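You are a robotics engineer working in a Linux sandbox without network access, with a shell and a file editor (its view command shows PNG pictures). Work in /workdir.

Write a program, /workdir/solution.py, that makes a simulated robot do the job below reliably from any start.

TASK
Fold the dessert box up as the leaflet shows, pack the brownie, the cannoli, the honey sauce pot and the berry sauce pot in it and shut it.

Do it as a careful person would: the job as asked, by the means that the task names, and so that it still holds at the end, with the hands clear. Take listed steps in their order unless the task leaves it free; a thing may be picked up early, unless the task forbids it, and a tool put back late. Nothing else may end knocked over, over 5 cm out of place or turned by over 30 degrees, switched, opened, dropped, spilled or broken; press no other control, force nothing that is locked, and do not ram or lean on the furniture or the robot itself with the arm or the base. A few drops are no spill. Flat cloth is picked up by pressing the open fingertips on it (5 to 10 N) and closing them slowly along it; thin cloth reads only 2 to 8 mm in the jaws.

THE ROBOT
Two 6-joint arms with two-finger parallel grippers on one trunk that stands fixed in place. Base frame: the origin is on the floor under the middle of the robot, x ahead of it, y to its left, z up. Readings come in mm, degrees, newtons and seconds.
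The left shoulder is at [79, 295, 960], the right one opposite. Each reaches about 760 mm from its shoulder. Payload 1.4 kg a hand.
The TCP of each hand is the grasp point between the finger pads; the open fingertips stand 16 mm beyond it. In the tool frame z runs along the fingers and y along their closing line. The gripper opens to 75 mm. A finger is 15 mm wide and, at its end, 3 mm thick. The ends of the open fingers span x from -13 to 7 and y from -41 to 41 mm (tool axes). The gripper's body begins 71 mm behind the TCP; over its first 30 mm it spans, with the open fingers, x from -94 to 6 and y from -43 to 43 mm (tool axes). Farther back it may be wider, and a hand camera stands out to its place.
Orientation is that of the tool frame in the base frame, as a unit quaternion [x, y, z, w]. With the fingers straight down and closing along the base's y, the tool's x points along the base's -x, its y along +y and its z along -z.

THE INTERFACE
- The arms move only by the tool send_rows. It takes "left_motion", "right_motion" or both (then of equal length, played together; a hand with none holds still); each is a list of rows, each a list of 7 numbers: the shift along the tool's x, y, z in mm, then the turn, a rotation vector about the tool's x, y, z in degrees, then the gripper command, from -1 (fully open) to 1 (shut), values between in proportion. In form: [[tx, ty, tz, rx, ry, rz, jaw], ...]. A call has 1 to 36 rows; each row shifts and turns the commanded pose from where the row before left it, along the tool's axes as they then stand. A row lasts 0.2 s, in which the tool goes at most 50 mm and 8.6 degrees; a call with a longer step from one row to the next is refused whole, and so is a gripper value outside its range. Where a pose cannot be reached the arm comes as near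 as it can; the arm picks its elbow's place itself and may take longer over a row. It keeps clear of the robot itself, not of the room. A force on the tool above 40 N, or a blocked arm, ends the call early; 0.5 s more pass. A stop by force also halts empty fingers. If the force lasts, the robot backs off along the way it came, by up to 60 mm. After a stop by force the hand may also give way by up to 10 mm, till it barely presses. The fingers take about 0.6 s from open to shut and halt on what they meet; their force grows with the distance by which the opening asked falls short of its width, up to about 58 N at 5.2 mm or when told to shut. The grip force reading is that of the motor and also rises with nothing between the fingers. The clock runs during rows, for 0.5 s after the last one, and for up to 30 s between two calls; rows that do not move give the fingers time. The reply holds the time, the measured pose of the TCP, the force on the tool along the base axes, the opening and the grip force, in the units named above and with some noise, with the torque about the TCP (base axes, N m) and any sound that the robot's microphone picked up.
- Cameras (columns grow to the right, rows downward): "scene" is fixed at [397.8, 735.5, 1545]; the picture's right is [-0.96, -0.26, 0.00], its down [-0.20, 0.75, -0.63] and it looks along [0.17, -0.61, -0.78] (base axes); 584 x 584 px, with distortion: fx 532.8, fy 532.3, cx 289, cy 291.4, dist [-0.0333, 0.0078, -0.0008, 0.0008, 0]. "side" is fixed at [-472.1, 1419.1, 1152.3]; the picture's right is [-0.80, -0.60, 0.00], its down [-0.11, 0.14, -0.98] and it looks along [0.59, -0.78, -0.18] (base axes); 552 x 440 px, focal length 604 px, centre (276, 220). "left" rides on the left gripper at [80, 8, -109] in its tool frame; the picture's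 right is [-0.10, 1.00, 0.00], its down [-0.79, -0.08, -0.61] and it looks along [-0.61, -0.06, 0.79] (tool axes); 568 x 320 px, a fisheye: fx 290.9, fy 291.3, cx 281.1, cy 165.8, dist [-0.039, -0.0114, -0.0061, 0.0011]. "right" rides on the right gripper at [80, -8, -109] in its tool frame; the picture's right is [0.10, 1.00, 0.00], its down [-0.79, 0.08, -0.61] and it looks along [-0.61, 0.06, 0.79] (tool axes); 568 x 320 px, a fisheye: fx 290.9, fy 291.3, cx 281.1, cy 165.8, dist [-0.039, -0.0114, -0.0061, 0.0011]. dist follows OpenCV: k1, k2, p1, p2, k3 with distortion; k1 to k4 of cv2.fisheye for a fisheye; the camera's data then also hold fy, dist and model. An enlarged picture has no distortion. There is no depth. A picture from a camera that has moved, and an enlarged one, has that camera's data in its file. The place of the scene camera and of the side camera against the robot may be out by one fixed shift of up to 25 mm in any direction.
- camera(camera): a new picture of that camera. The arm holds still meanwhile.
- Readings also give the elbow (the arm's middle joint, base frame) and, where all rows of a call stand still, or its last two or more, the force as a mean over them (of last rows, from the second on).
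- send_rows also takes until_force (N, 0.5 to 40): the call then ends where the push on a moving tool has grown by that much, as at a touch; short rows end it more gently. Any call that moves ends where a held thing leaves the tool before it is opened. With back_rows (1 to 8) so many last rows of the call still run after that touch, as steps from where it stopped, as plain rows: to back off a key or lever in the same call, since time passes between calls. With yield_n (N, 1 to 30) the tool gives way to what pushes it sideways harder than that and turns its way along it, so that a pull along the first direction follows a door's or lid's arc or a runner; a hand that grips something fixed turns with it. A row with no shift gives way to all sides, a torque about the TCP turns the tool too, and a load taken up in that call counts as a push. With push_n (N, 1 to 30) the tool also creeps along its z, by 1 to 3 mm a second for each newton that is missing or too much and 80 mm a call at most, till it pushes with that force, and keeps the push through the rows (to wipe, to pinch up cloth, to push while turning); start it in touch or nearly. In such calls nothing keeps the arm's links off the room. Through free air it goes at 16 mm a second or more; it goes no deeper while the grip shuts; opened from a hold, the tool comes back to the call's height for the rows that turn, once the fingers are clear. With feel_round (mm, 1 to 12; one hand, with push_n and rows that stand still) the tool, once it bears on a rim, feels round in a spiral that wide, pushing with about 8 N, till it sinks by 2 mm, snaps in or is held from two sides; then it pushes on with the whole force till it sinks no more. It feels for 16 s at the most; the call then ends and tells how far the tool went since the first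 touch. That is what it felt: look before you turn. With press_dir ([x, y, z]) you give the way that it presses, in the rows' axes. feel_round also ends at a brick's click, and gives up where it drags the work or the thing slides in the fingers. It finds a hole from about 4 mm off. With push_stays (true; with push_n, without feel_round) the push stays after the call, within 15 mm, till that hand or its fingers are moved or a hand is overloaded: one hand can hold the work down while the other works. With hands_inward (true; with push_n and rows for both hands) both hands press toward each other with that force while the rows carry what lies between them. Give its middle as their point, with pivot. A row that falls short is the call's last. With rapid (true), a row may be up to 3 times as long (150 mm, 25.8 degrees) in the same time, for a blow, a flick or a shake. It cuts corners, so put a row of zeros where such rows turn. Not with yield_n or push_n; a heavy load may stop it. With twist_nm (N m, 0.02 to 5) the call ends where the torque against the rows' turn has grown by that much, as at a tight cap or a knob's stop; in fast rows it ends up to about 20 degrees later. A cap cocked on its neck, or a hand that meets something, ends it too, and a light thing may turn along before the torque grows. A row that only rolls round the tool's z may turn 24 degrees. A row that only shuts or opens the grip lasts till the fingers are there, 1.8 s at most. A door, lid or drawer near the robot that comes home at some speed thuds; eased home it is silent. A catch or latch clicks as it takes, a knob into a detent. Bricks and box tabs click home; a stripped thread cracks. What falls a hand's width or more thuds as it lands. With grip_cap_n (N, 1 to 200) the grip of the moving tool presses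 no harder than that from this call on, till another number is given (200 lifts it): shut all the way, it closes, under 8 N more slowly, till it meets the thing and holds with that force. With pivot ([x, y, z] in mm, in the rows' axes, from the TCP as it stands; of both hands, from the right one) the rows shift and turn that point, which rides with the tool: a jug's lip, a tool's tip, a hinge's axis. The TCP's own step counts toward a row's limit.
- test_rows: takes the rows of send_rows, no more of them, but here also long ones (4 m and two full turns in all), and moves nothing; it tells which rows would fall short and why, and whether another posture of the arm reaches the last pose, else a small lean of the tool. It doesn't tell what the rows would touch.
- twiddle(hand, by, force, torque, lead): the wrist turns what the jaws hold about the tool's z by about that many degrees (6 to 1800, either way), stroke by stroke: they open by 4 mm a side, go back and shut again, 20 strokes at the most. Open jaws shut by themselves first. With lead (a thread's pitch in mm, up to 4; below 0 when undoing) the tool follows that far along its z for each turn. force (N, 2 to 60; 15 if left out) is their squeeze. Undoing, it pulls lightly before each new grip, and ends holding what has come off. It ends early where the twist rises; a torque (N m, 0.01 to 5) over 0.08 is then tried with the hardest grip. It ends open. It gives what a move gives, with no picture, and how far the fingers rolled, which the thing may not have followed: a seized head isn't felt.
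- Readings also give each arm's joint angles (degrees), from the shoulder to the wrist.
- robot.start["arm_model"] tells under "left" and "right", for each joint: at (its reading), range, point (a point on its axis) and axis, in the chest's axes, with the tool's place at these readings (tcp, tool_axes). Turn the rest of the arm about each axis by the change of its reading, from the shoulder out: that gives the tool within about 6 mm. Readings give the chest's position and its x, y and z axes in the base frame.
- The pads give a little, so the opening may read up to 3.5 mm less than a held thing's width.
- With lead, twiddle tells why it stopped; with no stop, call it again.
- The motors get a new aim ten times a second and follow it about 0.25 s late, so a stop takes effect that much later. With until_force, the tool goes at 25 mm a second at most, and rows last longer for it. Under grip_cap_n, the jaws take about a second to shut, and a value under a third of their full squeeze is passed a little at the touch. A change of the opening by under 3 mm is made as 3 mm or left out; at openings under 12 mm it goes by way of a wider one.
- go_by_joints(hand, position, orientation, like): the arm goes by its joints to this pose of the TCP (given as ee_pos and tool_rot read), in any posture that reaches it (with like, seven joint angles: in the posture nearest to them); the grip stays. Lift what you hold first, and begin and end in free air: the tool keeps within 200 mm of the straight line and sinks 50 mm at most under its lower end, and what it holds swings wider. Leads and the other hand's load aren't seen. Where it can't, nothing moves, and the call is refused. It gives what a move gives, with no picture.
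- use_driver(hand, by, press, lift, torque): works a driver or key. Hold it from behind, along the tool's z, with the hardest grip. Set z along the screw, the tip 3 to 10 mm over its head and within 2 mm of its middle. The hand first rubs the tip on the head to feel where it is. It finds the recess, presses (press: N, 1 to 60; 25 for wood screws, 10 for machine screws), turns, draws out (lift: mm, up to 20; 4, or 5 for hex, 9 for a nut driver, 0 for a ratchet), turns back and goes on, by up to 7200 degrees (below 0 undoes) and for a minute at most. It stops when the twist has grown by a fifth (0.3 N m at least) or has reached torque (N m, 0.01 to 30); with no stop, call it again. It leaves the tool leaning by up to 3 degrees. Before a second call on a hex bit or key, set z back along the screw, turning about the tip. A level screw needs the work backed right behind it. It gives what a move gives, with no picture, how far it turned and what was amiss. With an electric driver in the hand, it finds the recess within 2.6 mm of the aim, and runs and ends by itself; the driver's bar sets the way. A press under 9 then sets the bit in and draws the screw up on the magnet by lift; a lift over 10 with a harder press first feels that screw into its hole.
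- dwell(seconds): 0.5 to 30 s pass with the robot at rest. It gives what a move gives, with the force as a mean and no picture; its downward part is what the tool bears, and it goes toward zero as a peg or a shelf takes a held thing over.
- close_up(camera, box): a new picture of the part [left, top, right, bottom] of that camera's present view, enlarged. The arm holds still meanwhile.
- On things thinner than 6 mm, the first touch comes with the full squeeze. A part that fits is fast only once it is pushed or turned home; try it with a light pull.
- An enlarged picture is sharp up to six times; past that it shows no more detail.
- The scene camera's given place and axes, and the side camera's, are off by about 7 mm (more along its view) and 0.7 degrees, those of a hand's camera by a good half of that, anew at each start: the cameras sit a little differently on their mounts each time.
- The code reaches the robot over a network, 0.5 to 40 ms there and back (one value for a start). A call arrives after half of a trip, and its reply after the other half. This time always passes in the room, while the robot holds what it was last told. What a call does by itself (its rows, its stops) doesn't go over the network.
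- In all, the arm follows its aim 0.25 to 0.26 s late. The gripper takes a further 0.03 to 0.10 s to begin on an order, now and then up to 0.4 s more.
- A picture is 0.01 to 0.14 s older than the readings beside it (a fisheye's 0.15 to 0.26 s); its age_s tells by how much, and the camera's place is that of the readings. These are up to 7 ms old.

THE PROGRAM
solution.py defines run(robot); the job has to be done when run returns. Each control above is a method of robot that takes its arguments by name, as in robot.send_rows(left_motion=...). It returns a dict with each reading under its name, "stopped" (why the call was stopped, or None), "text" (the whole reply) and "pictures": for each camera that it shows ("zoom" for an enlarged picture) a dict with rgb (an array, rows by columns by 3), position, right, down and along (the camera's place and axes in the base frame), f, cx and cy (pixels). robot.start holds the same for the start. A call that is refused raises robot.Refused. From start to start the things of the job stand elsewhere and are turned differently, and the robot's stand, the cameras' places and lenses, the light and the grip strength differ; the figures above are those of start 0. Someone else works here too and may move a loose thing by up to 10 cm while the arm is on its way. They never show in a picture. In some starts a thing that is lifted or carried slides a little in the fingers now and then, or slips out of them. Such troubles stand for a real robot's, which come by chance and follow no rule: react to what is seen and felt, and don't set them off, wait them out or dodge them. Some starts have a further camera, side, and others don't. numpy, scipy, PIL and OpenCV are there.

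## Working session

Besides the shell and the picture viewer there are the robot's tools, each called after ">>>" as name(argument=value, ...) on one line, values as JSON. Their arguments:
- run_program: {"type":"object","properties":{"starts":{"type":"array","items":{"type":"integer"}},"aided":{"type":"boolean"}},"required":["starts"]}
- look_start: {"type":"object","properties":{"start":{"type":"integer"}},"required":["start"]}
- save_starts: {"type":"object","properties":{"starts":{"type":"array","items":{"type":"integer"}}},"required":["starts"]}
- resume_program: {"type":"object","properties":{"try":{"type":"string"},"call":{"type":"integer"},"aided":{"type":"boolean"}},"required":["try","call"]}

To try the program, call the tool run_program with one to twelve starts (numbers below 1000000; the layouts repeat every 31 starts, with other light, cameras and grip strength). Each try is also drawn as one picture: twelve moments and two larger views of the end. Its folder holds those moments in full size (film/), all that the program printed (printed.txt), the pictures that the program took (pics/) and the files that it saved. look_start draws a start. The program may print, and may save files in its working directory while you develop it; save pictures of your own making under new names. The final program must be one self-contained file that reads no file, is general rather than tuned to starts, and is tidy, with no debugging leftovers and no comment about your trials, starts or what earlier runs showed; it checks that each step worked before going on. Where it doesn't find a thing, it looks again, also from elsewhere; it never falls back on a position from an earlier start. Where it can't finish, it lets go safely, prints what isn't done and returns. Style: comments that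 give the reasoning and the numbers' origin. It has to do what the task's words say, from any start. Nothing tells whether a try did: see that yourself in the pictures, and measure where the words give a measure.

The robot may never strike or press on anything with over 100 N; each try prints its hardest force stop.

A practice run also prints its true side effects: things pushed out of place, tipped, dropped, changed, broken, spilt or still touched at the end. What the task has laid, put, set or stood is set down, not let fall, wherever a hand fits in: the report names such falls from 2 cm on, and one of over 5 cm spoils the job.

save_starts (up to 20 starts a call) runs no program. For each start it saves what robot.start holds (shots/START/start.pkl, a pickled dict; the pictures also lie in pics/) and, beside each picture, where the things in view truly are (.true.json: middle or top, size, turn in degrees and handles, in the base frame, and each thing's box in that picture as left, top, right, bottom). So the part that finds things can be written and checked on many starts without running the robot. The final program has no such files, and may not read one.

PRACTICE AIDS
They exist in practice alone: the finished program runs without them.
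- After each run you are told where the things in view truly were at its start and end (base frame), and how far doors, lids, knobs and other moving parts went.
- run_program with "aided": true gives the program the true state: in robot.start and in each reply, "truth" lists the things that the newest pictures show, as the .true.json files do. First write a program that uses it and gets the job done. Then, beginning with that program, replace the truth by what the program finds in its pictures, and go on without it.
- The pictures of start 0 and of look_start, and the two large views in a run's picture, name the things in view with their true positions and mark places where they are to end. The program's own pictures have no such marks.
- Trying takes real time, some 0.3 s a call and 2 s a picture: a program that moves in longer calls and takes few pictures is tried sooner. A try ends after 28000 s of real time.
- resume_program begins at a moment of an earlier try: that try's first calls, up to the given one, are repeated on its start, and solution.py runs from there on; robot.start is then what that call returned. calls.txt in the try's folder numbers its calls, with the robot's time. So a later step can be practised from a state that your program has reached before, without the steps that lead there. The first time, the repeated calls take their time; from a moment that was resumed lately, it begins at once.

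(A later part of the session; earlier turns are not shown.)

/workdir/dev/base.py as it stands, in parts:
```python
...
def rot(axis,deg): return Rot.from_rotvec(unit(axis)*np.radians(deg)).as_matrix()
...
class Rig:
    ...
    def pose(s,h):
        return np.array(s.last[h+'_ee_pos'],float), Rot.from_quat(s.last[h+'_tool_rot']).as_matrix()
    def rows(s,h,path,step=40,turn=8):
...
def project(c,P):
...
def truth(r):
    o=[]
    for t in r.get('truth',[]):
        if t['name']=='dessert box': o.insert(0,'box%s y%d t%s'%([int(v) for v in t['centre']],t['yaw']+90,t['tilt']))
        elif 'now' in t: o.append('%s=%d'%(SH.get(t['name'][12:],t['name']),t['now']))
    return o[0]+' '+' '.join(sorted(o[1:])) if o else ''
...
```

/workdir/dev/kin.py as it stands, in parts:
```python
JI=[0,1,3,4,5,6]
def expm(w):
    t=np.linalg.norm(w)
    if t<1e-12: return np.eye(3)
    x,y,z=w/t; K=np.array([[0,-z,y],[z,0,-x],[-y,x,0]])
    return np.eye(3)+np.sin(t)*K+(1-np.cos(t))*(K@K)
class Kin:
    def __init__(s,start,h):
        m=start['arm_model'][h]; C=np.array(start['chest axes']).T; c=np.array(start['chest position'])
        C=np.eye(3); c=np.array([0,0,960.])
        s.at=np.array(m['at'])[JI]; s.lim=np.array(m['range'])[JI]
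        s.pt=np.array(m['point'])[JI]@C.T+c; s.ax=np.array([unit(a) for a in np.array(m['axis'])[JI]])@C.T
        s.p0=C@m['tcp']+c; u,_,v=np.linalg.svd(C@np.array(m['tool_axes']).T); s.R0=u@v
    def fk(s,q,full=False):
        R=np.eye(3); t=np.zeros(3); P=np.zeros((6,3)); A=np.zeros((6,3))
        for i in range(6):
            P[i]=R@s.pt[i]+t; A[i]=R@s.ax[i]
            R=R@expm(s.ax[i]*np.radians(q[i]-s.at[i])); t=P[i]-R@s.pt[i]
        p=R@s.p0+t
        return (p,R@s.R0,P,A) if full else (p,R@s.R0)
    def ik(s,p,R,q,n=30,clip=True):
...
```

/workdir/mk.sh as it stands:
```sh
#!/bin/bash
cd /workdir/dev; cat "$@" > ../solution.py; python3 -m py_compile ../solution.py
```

```bash
cd /workdir; cat > dev/an1.py <<'EOF'
import sys; sys.path.insert(0,'/workdir/dev')
from base import *
exec(open('/workdir/dev/kin.py').read())
np.set_printoptions(precision=2)
for s in (19,25):
    st,log=pickle.load(open(f'/workdir/runs/007_start{s}/log.pkl','rb'))
    for h in ('left','right'):
        K=Kin(st,h); D=[];fe=[]; qp=None
        for i,l in enumerate(log):
            if l['h']!=h: continue
            q=np.array(l['r'][h+'_joint angles'])[JI]
            p,R=K.fk(q); fe.append(np.linalg.norm(p-l['r'][h+'_ee_pos']))
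            qc,e=K.ik(*l['cmd'],q,clip=False)
            if l['r']['stopped']: print('stop',i,q,p,R[:,2],R[:,0],qp)
            if qp is not None: D.append(np.r_[qc-q,q-qp,i%4,q])
            qp=q
        D=np.array(D); print(s,h,'fk err',np.mean(fe),np.max(fe))
        for j in range(6):
            m=(np.abs(D[:,6+j])>0.4)&(D[:,12]!=1)&(np.abs(D[:,j])<6)
            sg=np.sign(D[m,6+j]); e=D[m,j]
            A=np.c_[np.ones(m.sum()),sg]; x=np.linalg.lstsq(A,e,rcond=None)[0]
            print('  j',j,'bias,dead',x,'res',np.std(e-A@x).round(2),'big/small',[np.mean(((e-x[0])*sg)[(D[m,12]==0)==b]).round(2) for b in (True,False)],'creep',np.abs(D[D[:,12]==1,6+j]).mean().round(2),'n bad',(np.abs(D[:,j])>6).sum())
EOF
python3 dev/an1.py
```

```text
19 left fk err 0.4106123494986601 0.9102146938001339
  j 0 bias,dead [0.15 0.29] res 0.2 big/small [np.float64(0.19), np.float64(0.36)] creep 0.03 n bad 0
  j 1 bias,dead [-0.08  1.64] res 0.84 big/small [np.float64(1.54), np.float64(1.78)] creep 0.05 n bad 0
  j 2 bias,dead [-0.21  0.69] res 0.73 big/small [np.float64(0.54), np.float64(0.81)] creep 0.17 n bad 0
  j 3 bias,dead [-0.24  1.53] res 0.76 big/small [np.float64(1.78), np.float64(1.28)] creep 0.66 n bad 0
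  j 4 bias,dead [0.16 1.59] res 0.51 big/small [np.float64(1.81), np.float64(1.35)] creep 0.61 n bad 0
  j 5 bias,dead [0.2  1.32] res 0.67 big/small [np.float64(1.68), np.float64(1.02)] creep 0.83 n bad 0
stop 156 [53.4 72.4 51.  91.7 94.4 27. ] [255.95 -24.11 780.16] [-0.28 -0.51 -0.82] [-0.81 -0.33  0.48] [45.  73.6 49.1 86.6 90.2  3.4]
19 right fk err 0.41597970679762236 0.9438090476788298
  j 0 bias,dead [-0.15  0.71] res 0.84 big/small [np.float64(0.7), np.float64(0.71)] creep 0.03 n bad 51
  j 1 bias,dead [0.08 1.58] res 0.98 big/small [np.float64(1.34), np.float64(1.77)] creep 0.09 n bad 62
  j 2 bias,dead [-0.2   0.97] res 0.83 big/small [np.float64(0.9), np.float64(1.0)] creep 0.3 n bad 50
  j 3 bias,dead [0.35 0.97] res 1.62 big/small [np.float64(0.6), np.float64(1.35)] creep 0.44 n bad 57
  j 4 bias,dead [0.12 1.38] res 0.87 big/small [np.float64(1.59), np.float64(1.2)] creep 0.37 n bad 54
  j 5 bias,dead [-0.18  1.24] res 0.57 big/small [np.float64(1.66), np.float64(0.96)] creep 0.62 n bad 63
25 left fk err 0.39967624864521784 0.8500264115278633
  j 0 bias,dead [0.02 0.3 ] res 0.16 big/small [np.float64(0.21), np.float64(0.36)] creep 0.03 n bad 0
  j 1 bias,dead [-0.11  1.62] res 0.59 big/small [np.float64(1.54), np.float64(1.69)] creep 0.05 n bad 0
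  j 2 bias,dead [-0.2   0.99] res 0.5 big/small [np.float64(1.02), np.float64(0.97)] creep 0.06 n bad 0
  j 3 bias,dead [-0.19  1.22] res 1.02 big/small [np.float64(1.31), np.float64(1.14)] creep 0.74 n bad 0
  j 4 bias,dead [-0.09  1.22] res 0.6 big/small [np.float64(1.4), np.float64(1.05)] creep 0.62 n bad 0
  j 5 bias,dead [0.07 1.38] res 0.63 big/small [np.float64(1.74), np.float64(1.03)] creep 0.84 n bad 0
25 right fk err 0.40962809629776814 0.9391039539729957
  j 0 bias,dead [-0.03  0.38] res 0.16 big/small [np.float64(0.32), np.float64(0.42)] creep 0.01 n bad 0
  j 1 bias,dead [-0.18  1.63] res 0.36 big/small [np.float64(1.71), np.float64(1.56)] creep 0.06 n bad 0
  j 2 bias,dead [-0.11  1.01] res 0.45 big/small [np.float64(1.09), np.float64(0.95)] creep 0.1 n bad 0
  j 3 bias,dead [-0.06  1.75] res 0.94 big/small [np.float64(2.12), np.float64(1.39)] creep 0.99 n bad 0
  j 4 bias,dead [-0.21  1.05] res 0.5 big/small [np.float64(1.24), np.float64(0.91)] creep 0.44 n bad 0
  j 5 bias,dead [0.09 1.6 ] res 0.67 big/small [np.float64(2.15), np.float64(1.12)] creep 1.06 n bad 0
```

```bash
cd /workdir; for s in 19 25; do ls -l --time-style=full-iso runs/007_start$s | awk '{print $7,$9}' | tr '\n' ' '; echo; done; ls -l --time-style=full-iso runs/006_start19 runs/005_start6| awk '{print $7,$9}' | tr '\n' ' '; head -12 runs/007_start25/calls.txt; python3 - <<'EOF'
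import pickle
st,log=pickle.load(open('/workdir/runs/007_start19/log.pkl','rb'))
seen=set()
for i,l in enumerate(log):
    for k in l['r']:
        if k not in st and k not in seen and k!='pictures': seen.add(k); print(i,k,l['r'][k])
    t=[x for x in l['r']['text'].split('\n') if not any(x.startswith(a) for a in ('left_','right_','chest','time_s','left joints','right joints'))]
    if t and t[0][:25] not in seen: seen.add(t[0][:25]); print(i,t)
EOF
```

```text
  00:00:00.000000000 calls.txt 23:57:16.987004144 film 00:00:00.000000000 film.png 23:55:55.175001154 log.pkl 23:55:47.698846995 pics 23:54:38.307848411 printed.txt 23:43:16.930558775 solution.py 
  00:00:00.000000000 calls.txt 23:55:30.691000259 film 00:00:00.000000000 film.png 23:55:03.394999262 log.pkl 23:54:57.488942038 pics 23:43:21.654973614 printed.txt 23:43:21.142003594 solution.py 
    00:00:00.000000000 calls.txt 23:35:58.770957427 film 00:00:00.000000000 film.png 23:35:44.474956904 grip.png 23:35:44.478956904 log.pkl 23:35:44.398792458 pics 23:35:43.134956855 printed.txt 23:34:16.787763340 solution.py       00:00:00.000000000 calls.txt 23:41:18.538969114 film 00:00:00.000000000 film.png 23:40:09.378966586 m.png 23:40:09.306589828 pics 23:40:07.902966532 printed.txt 23:38:04.798660079 solution.py 1 1.8 s send_rows
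2 3.9 s send_rows
3 4.6 s send_rows
4 4.7 s camera
5 5.6 s send_rows
6 6.7 s send_rows
7 10.4 s send_rows
8 11.1 s send_rows
9 11.2 s camera
10 12.1 s send_rows
11 13.2 s send_rows
12 15.2 s send_rows
0 left joints allow a turn about the tool's z of [130.0, -110.0]
1 left_mean force [0.24, -0.73, 2.46]
1 right_mean force [3.13, -3.01, 2.18]
88 right joints allow a turn about the tool's z of [140.0, -100.0]
112 right hand out of reach, approached as far as the arm can row 2 (row 2: joint 4 at its end (1 is at the shoulder); short by 6.0 mm and 4.0 degrees)
112 ['right hand out of reach, approached as far as the arm can: row 2 (row 2: joint 4 at its end (1 is at the shoulder); short by 6.0 mm and 4.0 degrees)']
156 stops so far 1, the hardest at 40 N
156 stopped in row 6 (right hand) the force on the tool passed its limit at 40 N (the readings are from after the stop); the commanded pose is now the measured one
161 ['stops so far: 1, the hardest at 40 N']
```

```bash
cd /workdir
cat > dev/an2.py <<'EOF'
import sys; sys.path.insert(0,'/workdir/dev')
from base import *
exec(open('/workdir/dev/kin.py').read())
from scipy.ndimage import map_coordinates
from scipy.optimize import least_squares
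import json
np.set_printoptions(precision=2)
# half outline from the rectified picture (px, left and right averaged), scale fixed later
L=[(650,1171),(679,1171),(905,1171),(905,1163),(992,1164),(1056,1127),(1056,1021),(1049,1014)]
half=[[(-130.8,11),(-130.8,102)],[(-129,104),(-127.8,137)],[(-127.8,137),(-113.5,162.4)],[(-113.5,162.4),(-71,162.4)],
 [(-66.5,164),(-66.5,171)],[(-62,173),(-60,241.8)],[(-60,241.8),(-48,241.8)],[(-19,241.8),(19,241.8)],[(48,241.8),(60,241.8)],[(60,241.8),(62,173)],
 [(71,162.4),(113.5,162.4)],[(113.5,162.4),(127.8,137)],[(127.8,137),(129,108)],
 [(141,113),(153,127)],[(153,127),(170,140)],[(170,140),(187,149.5)],[(187,149.5),(229,149.5)],[(229,149.5),(251.5,95)],[(259,89),(295,89)],[(318,66),(318,0)]]
segs=[]
for a,b in half:
    segs.append((a,b)); segs.append(((b[0],-b[1]),(a[0],-a[1])))
def samples(step=6):
    P=[];N=[];I=[]
    for k,(a,b) in enumerate(segs):
        a=np.array(a);b=np.array(b);l=np.linalg.norm(b-a);n=max(1,int(l/step)); t=(b-a)/l
        for i in range(n): P.append(a+t*l*(i+.5)/n); N.append([-t[1],t[0]]); I.append(k)
    return np.array(P),np.array(N),np.array(I)
P0,N0,I0=samples()
def moved(c,x):
    c=dict(c); R=expm(np.radians(x[3:6])); c['position']=np.asarray(c['position'])+x[:3]
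    for k in ('right','down','along'): c[k]=R@np.asarray(c[k])
    return c
def edges(c,img,P,N,rng):
    u=project(c,P); n=project(c,P+N)-u; sc=np.linalg.norm(n,axis=1)
    T=np.cross(N,[0,0,1]); t=project(c,P+T)-u; t/=np.linalg.norm(t,axis=1)[:,None]
    m=np.c_[-t[:,1],t[:,0]]; m*=np.sign((m*n).sum(1))[:,None]
    s=np.arange(-rng-2,rng+2.01,0.5); q=u[:,None]+m[:,None]*s[None,:,None]
    v=np.stack([map_coordinates(img[...,k],[q[...,1],q[...,0]],order=1) for k in range(3)],-1)
    r=v[...,0]; g=(r[:,:-4]-r[:,4:])[:,2:-2]; ss=s[4:-4]
    inn=v[:,:-8]; white=(inn.min(-1)>90)&(inn[...,0]>0.85*inn[...,2])
    out=v[:,8:]; blue=out[...,2]>1.1*out[...,0]
    g=g*white*blue; k=g.argmax(1); k=np.clip(k,1,len(ss)-2); i=np.arange(len(P))
    a,b,cc=g[i,k-1],g[i,k],g[i,k+1]; off=np.where((a>0)&(cc>0),0.25*(a-cc)/(a-2*b+cc-1e-6),0)
    H,W=img.shape[:2]; ok=(b>20)&(u[:,0]>4)&(u[:,0]<W-4)&(u[:,1]>4)&(u[:,1]<H-4)&((P-c['position'])@np.asarray(c['along'])>0)
    return u+m*(ss[k]+off)[:,None],m,ok
def fit(c,ctr,B,scale,x=None,ranges=(25,16,8,4,3),prior=(8,8,8,4,4,4)):
    P=np.c_[P0*scale,np.full(len(P0),2.8)]@B.T+ctr; N=np.c_[N0,0*P0[:,0]]@B.T
    img=cv2.GaussianBlur(c['rgb'].astype(np.float32),(0,0),0.7); x=np.zeros(6) if x is None else x
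    for rng in ranges:
        e,m,ok=edges(moved(c,x),img,P,N,rng)
        f=lambda x:np.r_[((project(moved(c,x),P[ok])-e[ok])*m[ok]).sum(1),x/prior]
        r=least_squares(f,x,loss='cauchy',f_scale=max(0.5,rng/5)); x=r.x
    return x,ok,r.fun[:-6],(P,e,m)
if __name__=='__main__':
  for s,hs,ctr,yaw in ((25,('left','right'),[365,120,740],-7),(19,('left',),[414,41,740],-7)):
    st,log=pickle.load(open(f'/workdir/runs/007_start{s}/log.pkl','rb')); out=[]
    for h in hs:
        for l in log:
            if l['h']!=h or 'pic' not in l: continue
            x,ok,res,dat=fit(l['pic'],np.array(ctr),rot([0,0,1],yaw),1/1.01)
            c=l['pic']; p=np.array(l['r'][h+'_ee_pos']); R=Rot.from_quat(l['r'][h+'_tool_rot']).as_matrix()
            dR=expm(np.radians(x[3:])); tip=c['position']+x[:3]+dR@(p-c['position'])-p
            print(s,h,(np.abs(res)<1).sum(),'/',ok.sum(),np.median(np.abs(res)).round(2),'cam',x,'tcp',tip,'rot tool',R.T@x[3:])
            out.append((h,l,x,ok,res,dat))
    pickle.dump(out,open(f'/workdir/dev/fit{s}.pkl','wb'))
EOF
python3 dev/an2.py
```

```text
25 left 81 / 82 0.16 cam [-7.04 -5.87 -3.24  0.83 -4.68 -0.24] tcp [-1.29 -5.33  6.4 ] rot tool [-2.05 -3.9  -1.8 ]
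25 left 76 / 77 0.22 cam [-0.59 -4.68  6.53  1.15 -2.18  0.79] tcp [ 2.57 -1.66 10.31] rot tool [ 2.09 -1.48  0.38]
25 left 132 / 134 0.19 cam [ -6.98 -11.86  -0.96   0.37  -3.99   0.19] tcp [ -0.47 -10.97   4.97] rot tool [ 2.61 -3.04 -0.06]
25 left 117 / 117 0.16 cam [-6.48 -7.07 -6.41 -0.49 -4.93 -0.4 ] tcp [-2.52 -8.29  3.92] rot tool [-0.27 -4.3  -2.47]
25 left 74 / 75 0.17 cam [-12.14 -13.67  -3.5    0.35  -4.55   1.06] tcp [ -6.14 -11.61   3.34] rot tool [-2.75 -3.69  0.85]
25 left 118 / 122 0.25 cam [-7.78 -4.45  1.34  1.21 -4.32  0.13] tcp [-0.9  -2.45  3.64] rot tool [-4.13 -1.58  0.76]
25 left 141 / 141 0.17 cam [-7.31 -4.68  0.7   2.01 -3.95 -0.04] tcp [-1.49 -1.75  4.92] rot tool [-3.36 -2.7   1.03]
25 left 95 / 96 0.18 cam [-11.62  -3.87   2.16  -0.54  -4.53   0.52] tcp [-4.64 -3.93  8.9 ] rot tool [-4.   -2.18 -0.57]
25 left 92 / 95 0.18 cam [-3.07 -5.79  2.92  1.79 -2.9   0.12] tcp [ 2.47 -2.19  7.34] rot tool [ 2.42 -2.23  0.9 ]
25 left 95 / 95 0.15 cam [-11.24  -6.55  -5.6   -0.95  -5.04  -0.09] tcp [-6.6  -7.61  5.51] rot tool [-2.46 -3.66 -2.62]
25 left 91 / 91 0.16 cam [-14.16  -8.16  -6.58   0.69  -4.71  -0.93] tcp [-4.21 -7.71 -1.4 ] rot tool [ 0.53 -4.66  1.25]
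25 left 96 / 99 0.18 cam [-12.3   -1.39  -3.41  -1.19  -4.98  -0.58] tcp [-3.63 -4.28  3.77] rot tool [-3.97 -3.04 -1.25]
25 left 119 / 120 0.13 cam [-11.32  -5.9   -5.09  -0.85  -4.87  -0.17] tcp [-4.35 -7.42  3.76] rot tool [-2.81 -3.95 -0.99]
25 left 73 / 73 0.09 cam [-16.84  -2.8   -3.61  -2.05  -5.2   -0.86] tcp [-6.15 -7.9   1.76] rot tool [-4.71 -2.31 -2.11]
25 left 94 / 98 0.17 cam [-6.71 -2.04  4.39  1.13 -4.13  0.4 ] tcp [-1.63 -0.64  4.61] rot tool [-3.98 -0.2   1.61]
25 left 102 / 103 0.22 cam [-12.38  -2.03   4.17   0.45  -4.48   0.45] tcp [-5.41 -0.62 11.34] rot tool [-4.16 -1.13 -1.35]
25 left 49 / 49 0.15 cam [-9.04 -3.21  2.3  -0.27 -4.6   0.02] tcp [-4.41 -3.48  0.05] rot tool [-4.16  0.04  1.98]
25 left 142 / 145 0.17 cam [ -6.94 -13.1   -4.89  -0.6   -4.37   0.06] tcp [ -4.03 -13.38   3.61] rot tool [ 1.61 -3.66 -1.85]
25 left 103 / 103 0.17 cam [-13.8   -3.64   1.04  -0.74  -5.1   -0.43] tcp [-3.7  -5.35  3.95] rot tool [-4.95 -1.38 -0.62]
25 left 89 / 93 0.16 cam [ 1.8  -7.83 -2.12  1.22 -4.16 -1.01] tcp [ 7.73 -6.84  0.92] rot tool [ 3.91 -1.52 -1.48]
25 left 70 / 77 0.19 cam [ -8.87 -11.14  -4.4    2.31  -3.98  -1.03] tcp [ 0.57 -5.87 -3.61] rot tool [ 3.44 -3.06  1.04]
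25 left 128 / 128 0.17 cam [ -7.58 -10.3   -5.39   0.38  -4.57   0.21] tcp [-2.08 -9.41  3.86] rot tool [-0.41 -4.4  -1.23]
25 right 133 / 135 0.13 cam [-5.84 -3.59 -1.64  1.67  1.54 -3.63] tcp [-3.29 -4.24 -0.75] rot tool [-1.53  0.01  4.  ]
25 right 126 / 127 0.16 cam [-0.21  2.65  1.03  1.37  0.65 -3.6 ] tcp [-1.24 -0.37  0.09] rot tool [-1.11  0.83  3.65]
25 right 40 / 43 0.22 cam [-4.54 -4.44 -5.99  3.02 -0.17 -3.99] tcp [-3.39 -6.15 -5.04] rot tool [-2.24  0.75  4.42]
25 right 124 / 125 0.15 cam [-2.61 -2.5   6.38  1.9   1.51 -1.96] tcp [-5.56 -2.41  3.59] rot tool [-0.21  0.76  3.02]
25 right 140 / 140 0.16 cam [ 0.03  0.43 -0.18  2.77  0.89 -3.12] tcp [-0.78 -3.99 -2.17] rot tool [-0.74  1.33  3.98]
25 right 144 / 144 0.2 cam [-1.99 -0.31 -2.06  2.27  0.88 -3.63] tcp [-0.77 -3.26 -2.02] rot tool [-1.44  0.74  4.06]
25 right 101 / 101 0.2 cam [ 3.24 -2.59  5.55  0.64  1.97 -3.12] tcp [-0.23 -3.41  4.33] rot tool [-0.88  1.05  3.49]
25 right 146 / 146 0.14 cam [-5.6  -2.88 -1.74  2.02  1.97 -2.79] tcp [-3.36 -4.44 -1.22] rot tool [-1.3   0.26  3.74]
25 right 159 / 159 0.18 cam [-5.76 -3.3  -0.28  1.53  2.12 -2.46] tcp [-3.46 -4.04  0.52] rot tool [-1.22 -0.12  3.38]
25 right 124 / 127 0.16 cam [-3.95 -3.44 -3.27  2.74  1.68 -1.87] tcp [-2.64 -3.51 -1.41] rot tool [-1.57 -0.43  3.34]
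25 right 96 / 97 0.16 cam [ 0.83 -5.25  3.23  0.46  2.31 -2.85] tcp [ 3.07 -5.46  3.42] rot tool [-1.41 -0.14  3.42]
25 right 162 / 162 0.2 cam [-1.67 -1.66  0.21  1.92  1.87 -2.55] tcp [-1.53 -4.53 -1.78] rot tool [-0.98  1.03  3.41]
25 right 114 / 114 0.1 cam [ 2.66 -3.09  3.04  1.48  2.18 -2.06] tcp [ 0.34 -5.38 -1.07] rot tool [0.27 0.74 3.25]
25 right 146 / 150 0.14 cam [-1.71 -2.57  5.03  1.59  1.34 -3.46] tcp [-0.96 -5.16  4.37] rot tool [-1.39 -0.11  3.8 ]
25 right 77 / 77 0.17 cam [ 6.03 -3.22  4.52  0.78  1.55 -3.52] tcp [ 2.59 -4.31  3.27] rot tool [-0.98  1.07  3.64]
25 right 145 / 150 0.14 cam [-6.   -5.95 -1.05  1.61  2.05 -2.69] tcp [-2.02 -5.    2.06] rot tool [-0.58 -1.28  3.47]
25 right 77 / 79 0.16 cam [-2.09 -1.23  2.23  0.61  0.35 -4.16] tcp [ 0.9  -2.24  2.58] rot tool [-1.87 -0.93  3.66]
25 right 96 / 100 0.15 cam [-2.37 -7.64 -3.71  1.78  1.21 -3.84] tcp [ 0.84 -5.87 -1.67] rot tool [-1.36 -0.94  4.08]
25 right 148 / 149 0.16 cam [-4.13 -1.71  1.64  2.34  1.62 -2.17] tcp [-4.14 -3.66  0.18] rot tool [-1.3   0.72  3.26]
25 right 158 / 159 0.14 cam [-3.33 -3.4   2.92  1.92  1.91 -2.11] tcp [-2.41 -6.09  1.32] rot tool [-0.74  0.31  3.33]
25 right 130 / 130 0.18 cam [-4.24 -0.48  4.09  1.3   1.65 -3.06] tcp [-3.32 -2.69  3.29] rot tool [-1.26  0.05  3.49]
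25 right 93 / 93 0.18 cam [ 2.06 -2.45  4.55  0.95  1.76 -3.26] tcp [ 0.18 -4.86  2.7 ] rot tool [-0.92  0.71  3.64]
19 left 61 / 61 0.27 cam [ 7.26  3.24 10.18  4.12  3.87 -2.64] tcp [3.19 3.73 4.55] rot tool [-2.2   2.27  5.38]
19 left 72 / 72 0.2 cam [  6.75  -4.69 -13.28   4.1    3.22  -1.93] tcp [  2.81   0.46 -13.04] rot tool [-4.07 -2.53  2.82]
19 left 136 / 137 0.18 cam [ 2.62  0.51 -9.77  5.03  1.57 -2.81] tcp [ 2.5   5.34 -7.29] rot tool [-4.33 -2.16  3.5 ]
19 left 114 / 114 0.18 cam [ 7.37  6.22  3.15  5.84  2.29 -2.32] tcp [6.88 6.4  2.1 ] rot tool [-3.85  0.11  5.47]
19 left 89 / 89 0.27 cam [ 5.56  4.54 -5.51  5.59  0.67 -1.65] tcp [  3.02   5.78 -13.62] rot tool [-3.99  3.07  3.02]
19 left 71 / 71 0.19 cam [  6.53  -6.23 -16.15   5.97   0.81  -1.23] tcp [  5.43   0.23 -17.24] rot tool [-4.84 -2.24  3.06]
19 left 149 / 153 0.14 cam [  7.14   5.48 -10.71   5.8    0.26  -2.1 ] tcp [  6.48   9.11 -12.09] rot tool [-4.88 -0.23  3.78]
19 left 98 / 103 0.26 cam [12.24 -3.13  8.64  4.16  2.41 -2.92] tcp [5.19 3.56 4.11] rot tool [-0.49  3.93  3.99]
19 left 102 / 105 0.22 cam [  5.25  -2.56 -11.41   4.     2.58  -2.33] tcp [ 2.46  3.38 -9.6 ] rot tool [-3.7  -2.77  2.59]
19 left 78 / 78 0.14 cam [ 9.73  2.85  5.62  6.16  1.66 -1.49] tcp [7.77 6.11 1.14] rot tool [-3.08  2.05  5.41]
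19 left 89 / 95 0.21 cam [ 3.9   1.78  3.25  3.83  3.45 -2.99] tcp [1.44 3.17 1.71] rot tool [-4.    0.89  4.32]
19 left 130 / 134 0.16 cam [11.49  6.46  4.79  5.8   0.77 -2.58] tcp [ 8.25 11.41 -1.01] rot tool [-3.06  3.19  4.63]
19 left 91 / 91 0.15 cam [16.3  -3.43  7.72  5.31  1.16 -2.57] tcp [12.65  6.52  4.65] rot tool [-0.76  4.03  4.39]
19 left 124 / 127 0.2 cam [ 7.86  2.09  3.33  4.32  1.75 -1.89] tcp [ 2.09  5.99 -6.25] rot tool [1.21 4.58 1.69]
19 left 82 / 84 0.38 cam [10.19  1.09  6.96  4.94  3.54 -1.89] tcp [ 3.01  6.37 -1.91] rot tool [0.8  3.65 5.15]
19 left 52 / 53 0.13 cam [11.77  5.81  1.67  4.38 -0.91 -2.02] tcp [ 8.66 11.7  -7.74] rot tool [-0.37  4.86  0.63]
19 left 144 / 145 0.16 cam [ 6.92  4.38 -5.07  5.1   0.76 -2.96] tcp [ 5.86  7.92 -5.98] rot tool [-4.64  0.21  3.71]
19 left 164 / 164 0.17 cam [ 4.37  5.09 -6.2   5.37  1.75 -2.99] tcp [ 4.56  7.59 -4.39] rot tool [-4.46 -1.27  4.39]
19 left 109 / 110 0.18 cam [12.81  2.26  7.03  5.87  1.12 -2.3 ] tcp [ 8.4  10.74 -0.09] rot tool [-0.87  4.44  4.53]
19 left 124 / 124 0.26 cam [ 5.92  3.24 -5.87  5.47  0.98 -2.08] tcp [  3.72   5.86 -10.44] rot tool [-4.65  1.39  3.42]
19 left 113 / 114 0.27 cam [ 7.03  4.94 -0.78  5.38  1.95 -2.18] tcp [ 5.26  7.39 -2.95] rot tool [-4.25  1.    4.29]
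19 left 86 / 86 0.1 cam [15.9   3.17  8.76  4.77  1.64 -2.81] tcp [ 9.66 11.52  3.03] rot tool [-0.75  4.73  3.22]
```

```bash
cd /workdir; cat > dev/an3.py <<'EOF'
import sys; sys.path.insert(0,'/workdir/dev')
from an2 import *
def grav(K,q):
    p,R,P,A=K.fk(q,True)
    # point masses: upper arm, forearm, wrist, hand
    M=[(1,1.2,(P[1]+P[2])/2),(2,1.0,(P[2]+P[3])/2),(3,.45,P[4]),(4,.4,P[5]),(5,.7,p+R@[-40,0,-100])]
    t=np.zeros(6)
    for k,m,c in M:
        for j in range(k+1): t[j]+=A[j]@np.cross(c-P[j],[0,0,-9.81*m])/1000
    return t
for s,hs,ctr,yaw in ((25,('left','right'),[365,120,740],-7),(19,('left',),[414,41,740],-7)):
  st,log=pickle.load(open(f'/workdir/runs/007_start{s}/log.pkl','rb')); out=pickle.load(open(f'/workdir/dev/fit{s}.pkl','rb'))
  for h in hs:
    K=Kin(st,h); D=[]
    for hh,l,x,ok,res,(P,e,m) in out:
        if hh!=h: continue
        ok=ok.copy(); ok[ok]=np.abs(res)<1
        q=np.array(l['r'][h+'_joint angles'])[JI]; c=l['pic']; p=np.array(l['r'][h+'_ee_pos']); R=Rot.from_quat(l['r'][h+'_tool_rot']).as_matrix()
        q,_=K.ik(p,R,q,clip=False); qc,_=K.ik(*l['cmd'],q,clip=False)
        D.append((q,grav(K,q),c,x,(P[ok],e[ok],m[ok]),np.sign(qc-q),p,R))
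    ctr=np.array(ctr,float)
    def cam(z,d):
        q,t,c,x,_,sg,p,R=d
        p1,R1=K.fk(q+z[0:6]+z[6:12]*t+z[12:18]*np.tanh(t/0.05)+z[18:24]*sg)
        o=R.T@(c['position']-p)+z[24:27]; M=expm(np.radians(z[27:30]))
        W=expm(np.radians(z[33:36])); c2=dict(c); c2['position']=W@(p1+R1@o-ctr)+ctr+z[30:33]
        for k in ('right','down','along'): c2[k]=W@R1@M@R.T@c[k]
        return c2,W@(p1-ctr)+ctr+z[30:33]
    for name,pr in (('off+mount+xy',[3]*6+[0]*18+[5]*3+[1]*3+[3,3,0,0,0,1]+[.02]),
                    ('+flex',[3]*6+[1]*6+[0]*12+[5]*3+[1]*3+[3,3,0,0,0,1]+[.02]),
                    ('+base',[3]*6+[1]*6+[0]*12+[5]*3+[1]*3+[10,10,10,2,2,2]+[.02]),
                    ('+lash',[3]*6+[1]*6+[.5]*12+[5]*3+[1]*3+[10,10,10,2,2,2]+[.02])):
        pr=np.array(pr,float); a=pr>0
        def f(y):
            z=np.zeros(37); z[a]=y; r=[]
            for d in D:
                P,e,m=d[4]; r.append(((project(cam(z,d)[0],(P-ctr)*(1+z[36])+ctr)-e)*m).sum(1)[::3])
            return np.r_[np.concatenate(r),y/pr[a]]
        r=least_squares(f,np.zeros(a.sum()),x_scale=pr[a]); z=np.zeros(37); z[a]=r.x
        print(s,h,name,'rms px',np.std(r.fun).round(2))
        if name!='off+mount+xy': print('   off',z[:6],'flex',z[6:12],'lash',z[12:24] if name=='+lash' else '','mount',z[24:30],'base',z[30:36],'scale',round(z[36],4))
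EOF
python3 dev/an3.py
```

```text
25 left off+mount+xy rms px 0.89
25 left +flex rms px 0.76
   off [ 1.42 -1.93  1.96 -3.62  2.5   1.13] flex [-0.    0.09 -0.16  0.28 -0.2   1.  ] lash  mount [ 2.74 -2.38 -3.23 -0.57  0.03  0.29] base [-6.09  3.32  0.    0.    0.    0.  ] scale 0.0024
25 left +base rms px 0.66
   off [ 1.17  1.15  0.37 -4.06  2.37  1.09] flex [-0.    0.    0.    0.49  0.92  1.34] lash  mount [ 2.6  -2.44  0.36 -0.55 -0.02  0.33] base [-6.94  1.88 13.5  -0.33 -1.1  -0.06] scale 0.0008
25 left +lash rms px 0.48
   off [ 1.2   0.63  0.44 -3.8   2.39  1.02] flex [ 0.    0.03 -0.07  0.31  0.53  0.06] lash [ 0.    0.02  0.01  0.15  0.04  0.3  -0.06 -0.04  0.   -0.04 -0.07 -0.14] mount [ 3.05 -2.38  0.24 -0.51 -0.14  0.28] base [-7.76  2.01 11.27 -0.23 -0.99 -0.  ] scale 0.0026
25 right off+mount+xy rms px 1.06
25 right +flex rms px 0.98
   off [-1.03 -1.52  1.76 -0.92 -1.83  2.4 ] flex [-0.    0.09 -0.13  0.67  0.92  1.56] lash  mount [ 1.51 -0.73  0.1  -0.03 -0.23  0.32] base [-0.25 -0.54  0.    0.    0.    0.  ] scale -0.0035
25 right +base rms px 0.92
   off [-0.98 -1.18  1.62 -0.85 -1.91  2.48] flex [ 0.    0.09 -0.12  0.73  1.4   1.35] lash  mount [ 0.67 -1.04  0.66 -0.1  -0.12  0.31] base [ 1.34  0.28  3.04  0.13 -0.62 -0.09] scale -0.0054
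25 right +lash rms px 0.51
   off [-0.94 -0.24  0.3  -0.89 -2.03  2.41] flex [ 0.    0.06  0.07  0.29  0.71 -0.04] lash [-0.   -0.01  0.01  0.11  0.1  -0.18 -0.14 -0.06 -0.01 -0.08 -0.12 -0.12] mount [-0.19 -1.4   0.37 -0.09 -0.08  0.37] base [ 0.77 -0.14  4.95  0.13 -0.77 -0.15] scale -0.0088
19 left off+mount+xy rms px 1.31
19 left +flex rms px 1.2
   off [-0.38  1.76  1.07  3.52  2.14 -2.03] flex [ 0.   -0.06 -0.37  0.52  0.12  3.08] lash  mount [ 2.61 -0.37 -2.41 -0.07  0.07  0.47] base [11.35 -6.95  0.    0.    0.   -1.11] scale 0.0057
19 left +base rms px 0.92
   off [-0.3  -0.44  2.    4.09  1.75 -2.28] flex [ 0.    0.01 -0.45  0.8   0.05  1.85] lash  mount [ 2.31 -0.97 -1.16 -0.   -0.01  0.31] base [14.25 -7.4  -7.9   0.89 -0.29 -0.63] scale 0.0025
19 left +lash rms px 0.66
   off [-0.23 -1.24  1.62  4.68  1.79 -2.22] flex [-0.    0.09 -0.41  0.83 -0.61  0.05] lash [ 0.   -0.03  0.04 -0.05  0.22  0.2  -0.11 -0.08  0.   -0.08 -0.09 -0.11] mount [ 1.95 -1.07 -0.36  0.03 -0.12  0.35] base [16.01 -8.63 -7.99  0.58 -0.65 -0.69] scale 0.0007
```

```bash
cd /workdir
cat > dev/an4.py <<'EOF'
import sys; sys.path.insert(0,'/workdir/dev')
from an2 import *
def grav(K,q):
    p,R,P,A=K.fk(q,True)
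    M=[(1,1.2,(P[1]+P[2])/2),(2,1.0,(P[2]+P[3])/2),(3,.45,P[4]),(4,.4,P[5]),(5,.7,p+R@[-40,0,-100])]
    t=np.zeros(6)
    for k,m,c in M:
        for j in range(k+1): t[j]+=A[j]@np.cross(c-P[j],[0,0,-9.81*m])/1000
    return t
import matplotlib; matplotlib.use('Agg')
EOF
python3 -c "import matplotlib" ; sed -i '$d' dev/an4.py; cat >> dev/an4.py <<'EOF'
for s,hs in ((25,('left','right')),(19,('left',))):
  st,log=pickle.load(open(f'/workdir/runs/007_start{s}/log.pkl','rb'))
  for h in hs:
    K=Kin(st,h); D=[]; Q=[]
    for i,l in enumerate(log):
        if l['h']!=h: continue
        r=l['r']; q=np.array(r[h+'_joint angles'])[JI]; p=np.array(r[h+'_ee_pos']); R=Rot.from_quat(r[h+'_tool_rot']).as_matrix()
        qc,_=K.ik(*l['cmd'],q,clip=False); _,_,P,A=K.fk(q,True)
        tau=np.cross(A,(p-P)/1000)@np.array(r.get(h+'_mean force',r[h+'_force']))+A@r[h+'_wrist_torque']
        D.append(np.r_[qc-q,tau,grav(K,q),i%4]); Q.append(q)
    D=np.array(D); Q=np.array(Q); print(s,h)
    for j in range(6):
        m=D[:,18]==1
        A=np.c_[np.radians(D[:,j]),D[:,12+j]+1e-9,np.ones(len(D))]; x=np.linalg.lstsq(A[m],D[m,6+j],rcond=None)[0]
        # settled error against direction and gravity load
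        k=np.where(m)[0][1:]; sg=np.sign(D[k-1,j]); G=D[k,12+j]
        A2=np.c_[sg,sg*np.abs(G),G,np.ones(len(k))]; y=np.linalg.lstsq(A2,D[k,j],rcond=1e-6)[0]
        print('  j',j,'kp,g,c',x,'res',np.std(D[m,6+j]-A[m]@x).round(2),'| dead,dead*|G|,G,c',y,np.std(D[k,j]-A2@y).round(2),'G',G.min().round(1),G.max().round(1),'|e|',np.sort(np.abs(D[k,j]))[[1,5,10,15,19]])
EOF
python3 dev/an4.py
```

```text
25 left
  j 0 kp,g,c [0.91 0.   0.02] res 0.54 | dead,dead*|G|,G,c [0.21 0.   0.   0.02] 0.15 G 0.0 0.0 |e| [0.07 0.12 0.2  0.28 0.51]
  j 1 kp,g,c [10.98  0.11 -0.82] res 0.53 | dead,dead*|G|,G,c [ 0.53  0.12 -0.   -0.19] 0.28 G 6.7 11.6 |e| [0.99 1.43 1.74 1.86 2.17]
  j 2 kp,g,c [-94.29  -0.1    0.39] res 0.66 | dead,dead*|G|,G,c [ 0.15  0.18 -0.28  1.14] 0.42 G 3.9 5.9 |e| [0.33 0.78 0.91 1.24 1.66]
  j 3 kp,g,c [34.6  -0.05  0.43] res 1.24 | dead,dead*|G|,G,c [1.02 0.49 0.24 0.01] 0.28 G -0.4 1.0 |e| [0.84 0.96 1.11 1.37 1.62]
  j 4 kp,g,c [-2.25  0.15  0.02] res 0.18 | dead,dead*|G|,G,c [ 0.66  1.23  0.33 -0.02] 0.18 G -0.4 0.3 |e| [0.42 0.79 0.88 0.97 1.17]
  j 5 kp,g,c [-5.03 -7.96 -0.  ] res 0.19 | dead,dead*|G|,G,c [  1.03 -13.09 -13.06   0.14] 0.21 G -0.0 0.0 |e| [0.55 0.82 0.96 1.11 1.3 ]
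25 right
  j 0 kp,g,c [5.64 0.   0.08] res 0.58 | dead,dead*|G|,G,c [ 0.35  0.    0.   -0.08] 0.16 G 0.0 0.0 |e| [0.16 0.22 0.31 0.38 0.69]
  j 1 kp,g,c [18.83 -0.02  0.5 ] res 0.35 | dead,dead*|G|,G,c [ 0.55  0.12 -0.07  0.38] 0.31 G 4.5 13.1 |e| [0.98 1.46 1.69 1.87 2.27]
  j 2 kp,g,c [-96.37  -0.2    1.13] res 0.64 | dead,dead*|G|,G,c [-1.06  0.41 -0.36  1.77] 0.23 G 3.8 5.8 |e| [0.69 0.91 1.13 1.28 1.59]
  j 3 kp,g,c [50.44 -0.18  0.68] res 0.85 | dead,dead*|G|,G,c [ 1.06  0.36  0.06 -0.04] 0.25 G -0.4 1.2 |e| [0.93 1.1  1.29 1.48 1.7 ]
  j 4 kp,g,c [-5.78 -0.05 -0.01] res 0.15 | dead,dead*|G|,G,c [ 0.86 -0.74 -1.03 -0.19] 0.19 G -0.4 0.3 |e| [0.3  0.75 0.95 1.11 1.21]
  j 5 kp,g,c [-1.46  0.28 -0.04] res 0.17 | dead,dead*|G|,G,c [ 1.05  1.68  2.86 -0.04] 0.15 G -0.0 0.0 |e| [0.88 0.93 1.01 1.16 1.34]
19 left
  j 0 kp,g,c [-3.84  0.    0.08] res 0.61 | dead,dead*|G|,G,c [0.26 0.   0.   0.07] 0.18 G 0.0 0.0 |e| [0.06 0.11 0.3  0.43 0.54]
  j 1 kp,g,c [ 0.77  0.25 -2.46] res 0.72 | dead,dead*|G|,G,c [ 1.7  -0.03  0.26 -2.67] 0.41 G 7.6 12.8 |e| [0.66 1.47 1.79 1.99 2.23]
  j 2 kp,g,c [-101.71    0.3    -1.78] res 0.89 | dead,dead*|G|,G,c [-0.03  0.17 -0.21  0.92] 0.32 G 4.6 5.9 |e| [0.5  0.55 0.84 1.21 1.61]
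  j 3 kp,g,c [33.53  0.56  0.13] res 1.26 | dead,dead*|G|,G,c [ 1.17  0.33 -0.1   0.11] 0.27 G -0.2 1.2 |e| [0.91 1.07 1.42 1.56 1.63]
  j 4 kp,g,c [-2.04  0.   -0.04] res 0.21 | dead,dead*|G|,G,c [1.15 0.43 0.28 0.23] 0.19 G -0.4 0.3 |e| [0.88 1.01 1.16 1.47 1.55]
  j 5 kp,g,c [-1.21 -0.14  0.04] res 0.21 | dead,dead*|G|,G,c [ 0.93 -4.88 -3.46  0.22] 0.22 G -0.0 0.0 |e| [0.34 0.65 0.79 1.15 1.25]Traceback (most recent call last):
  File "<string>", line 1, in <module>
    import matplotlib
ModuleNotFoundError: No module named 'matplotlib'
```

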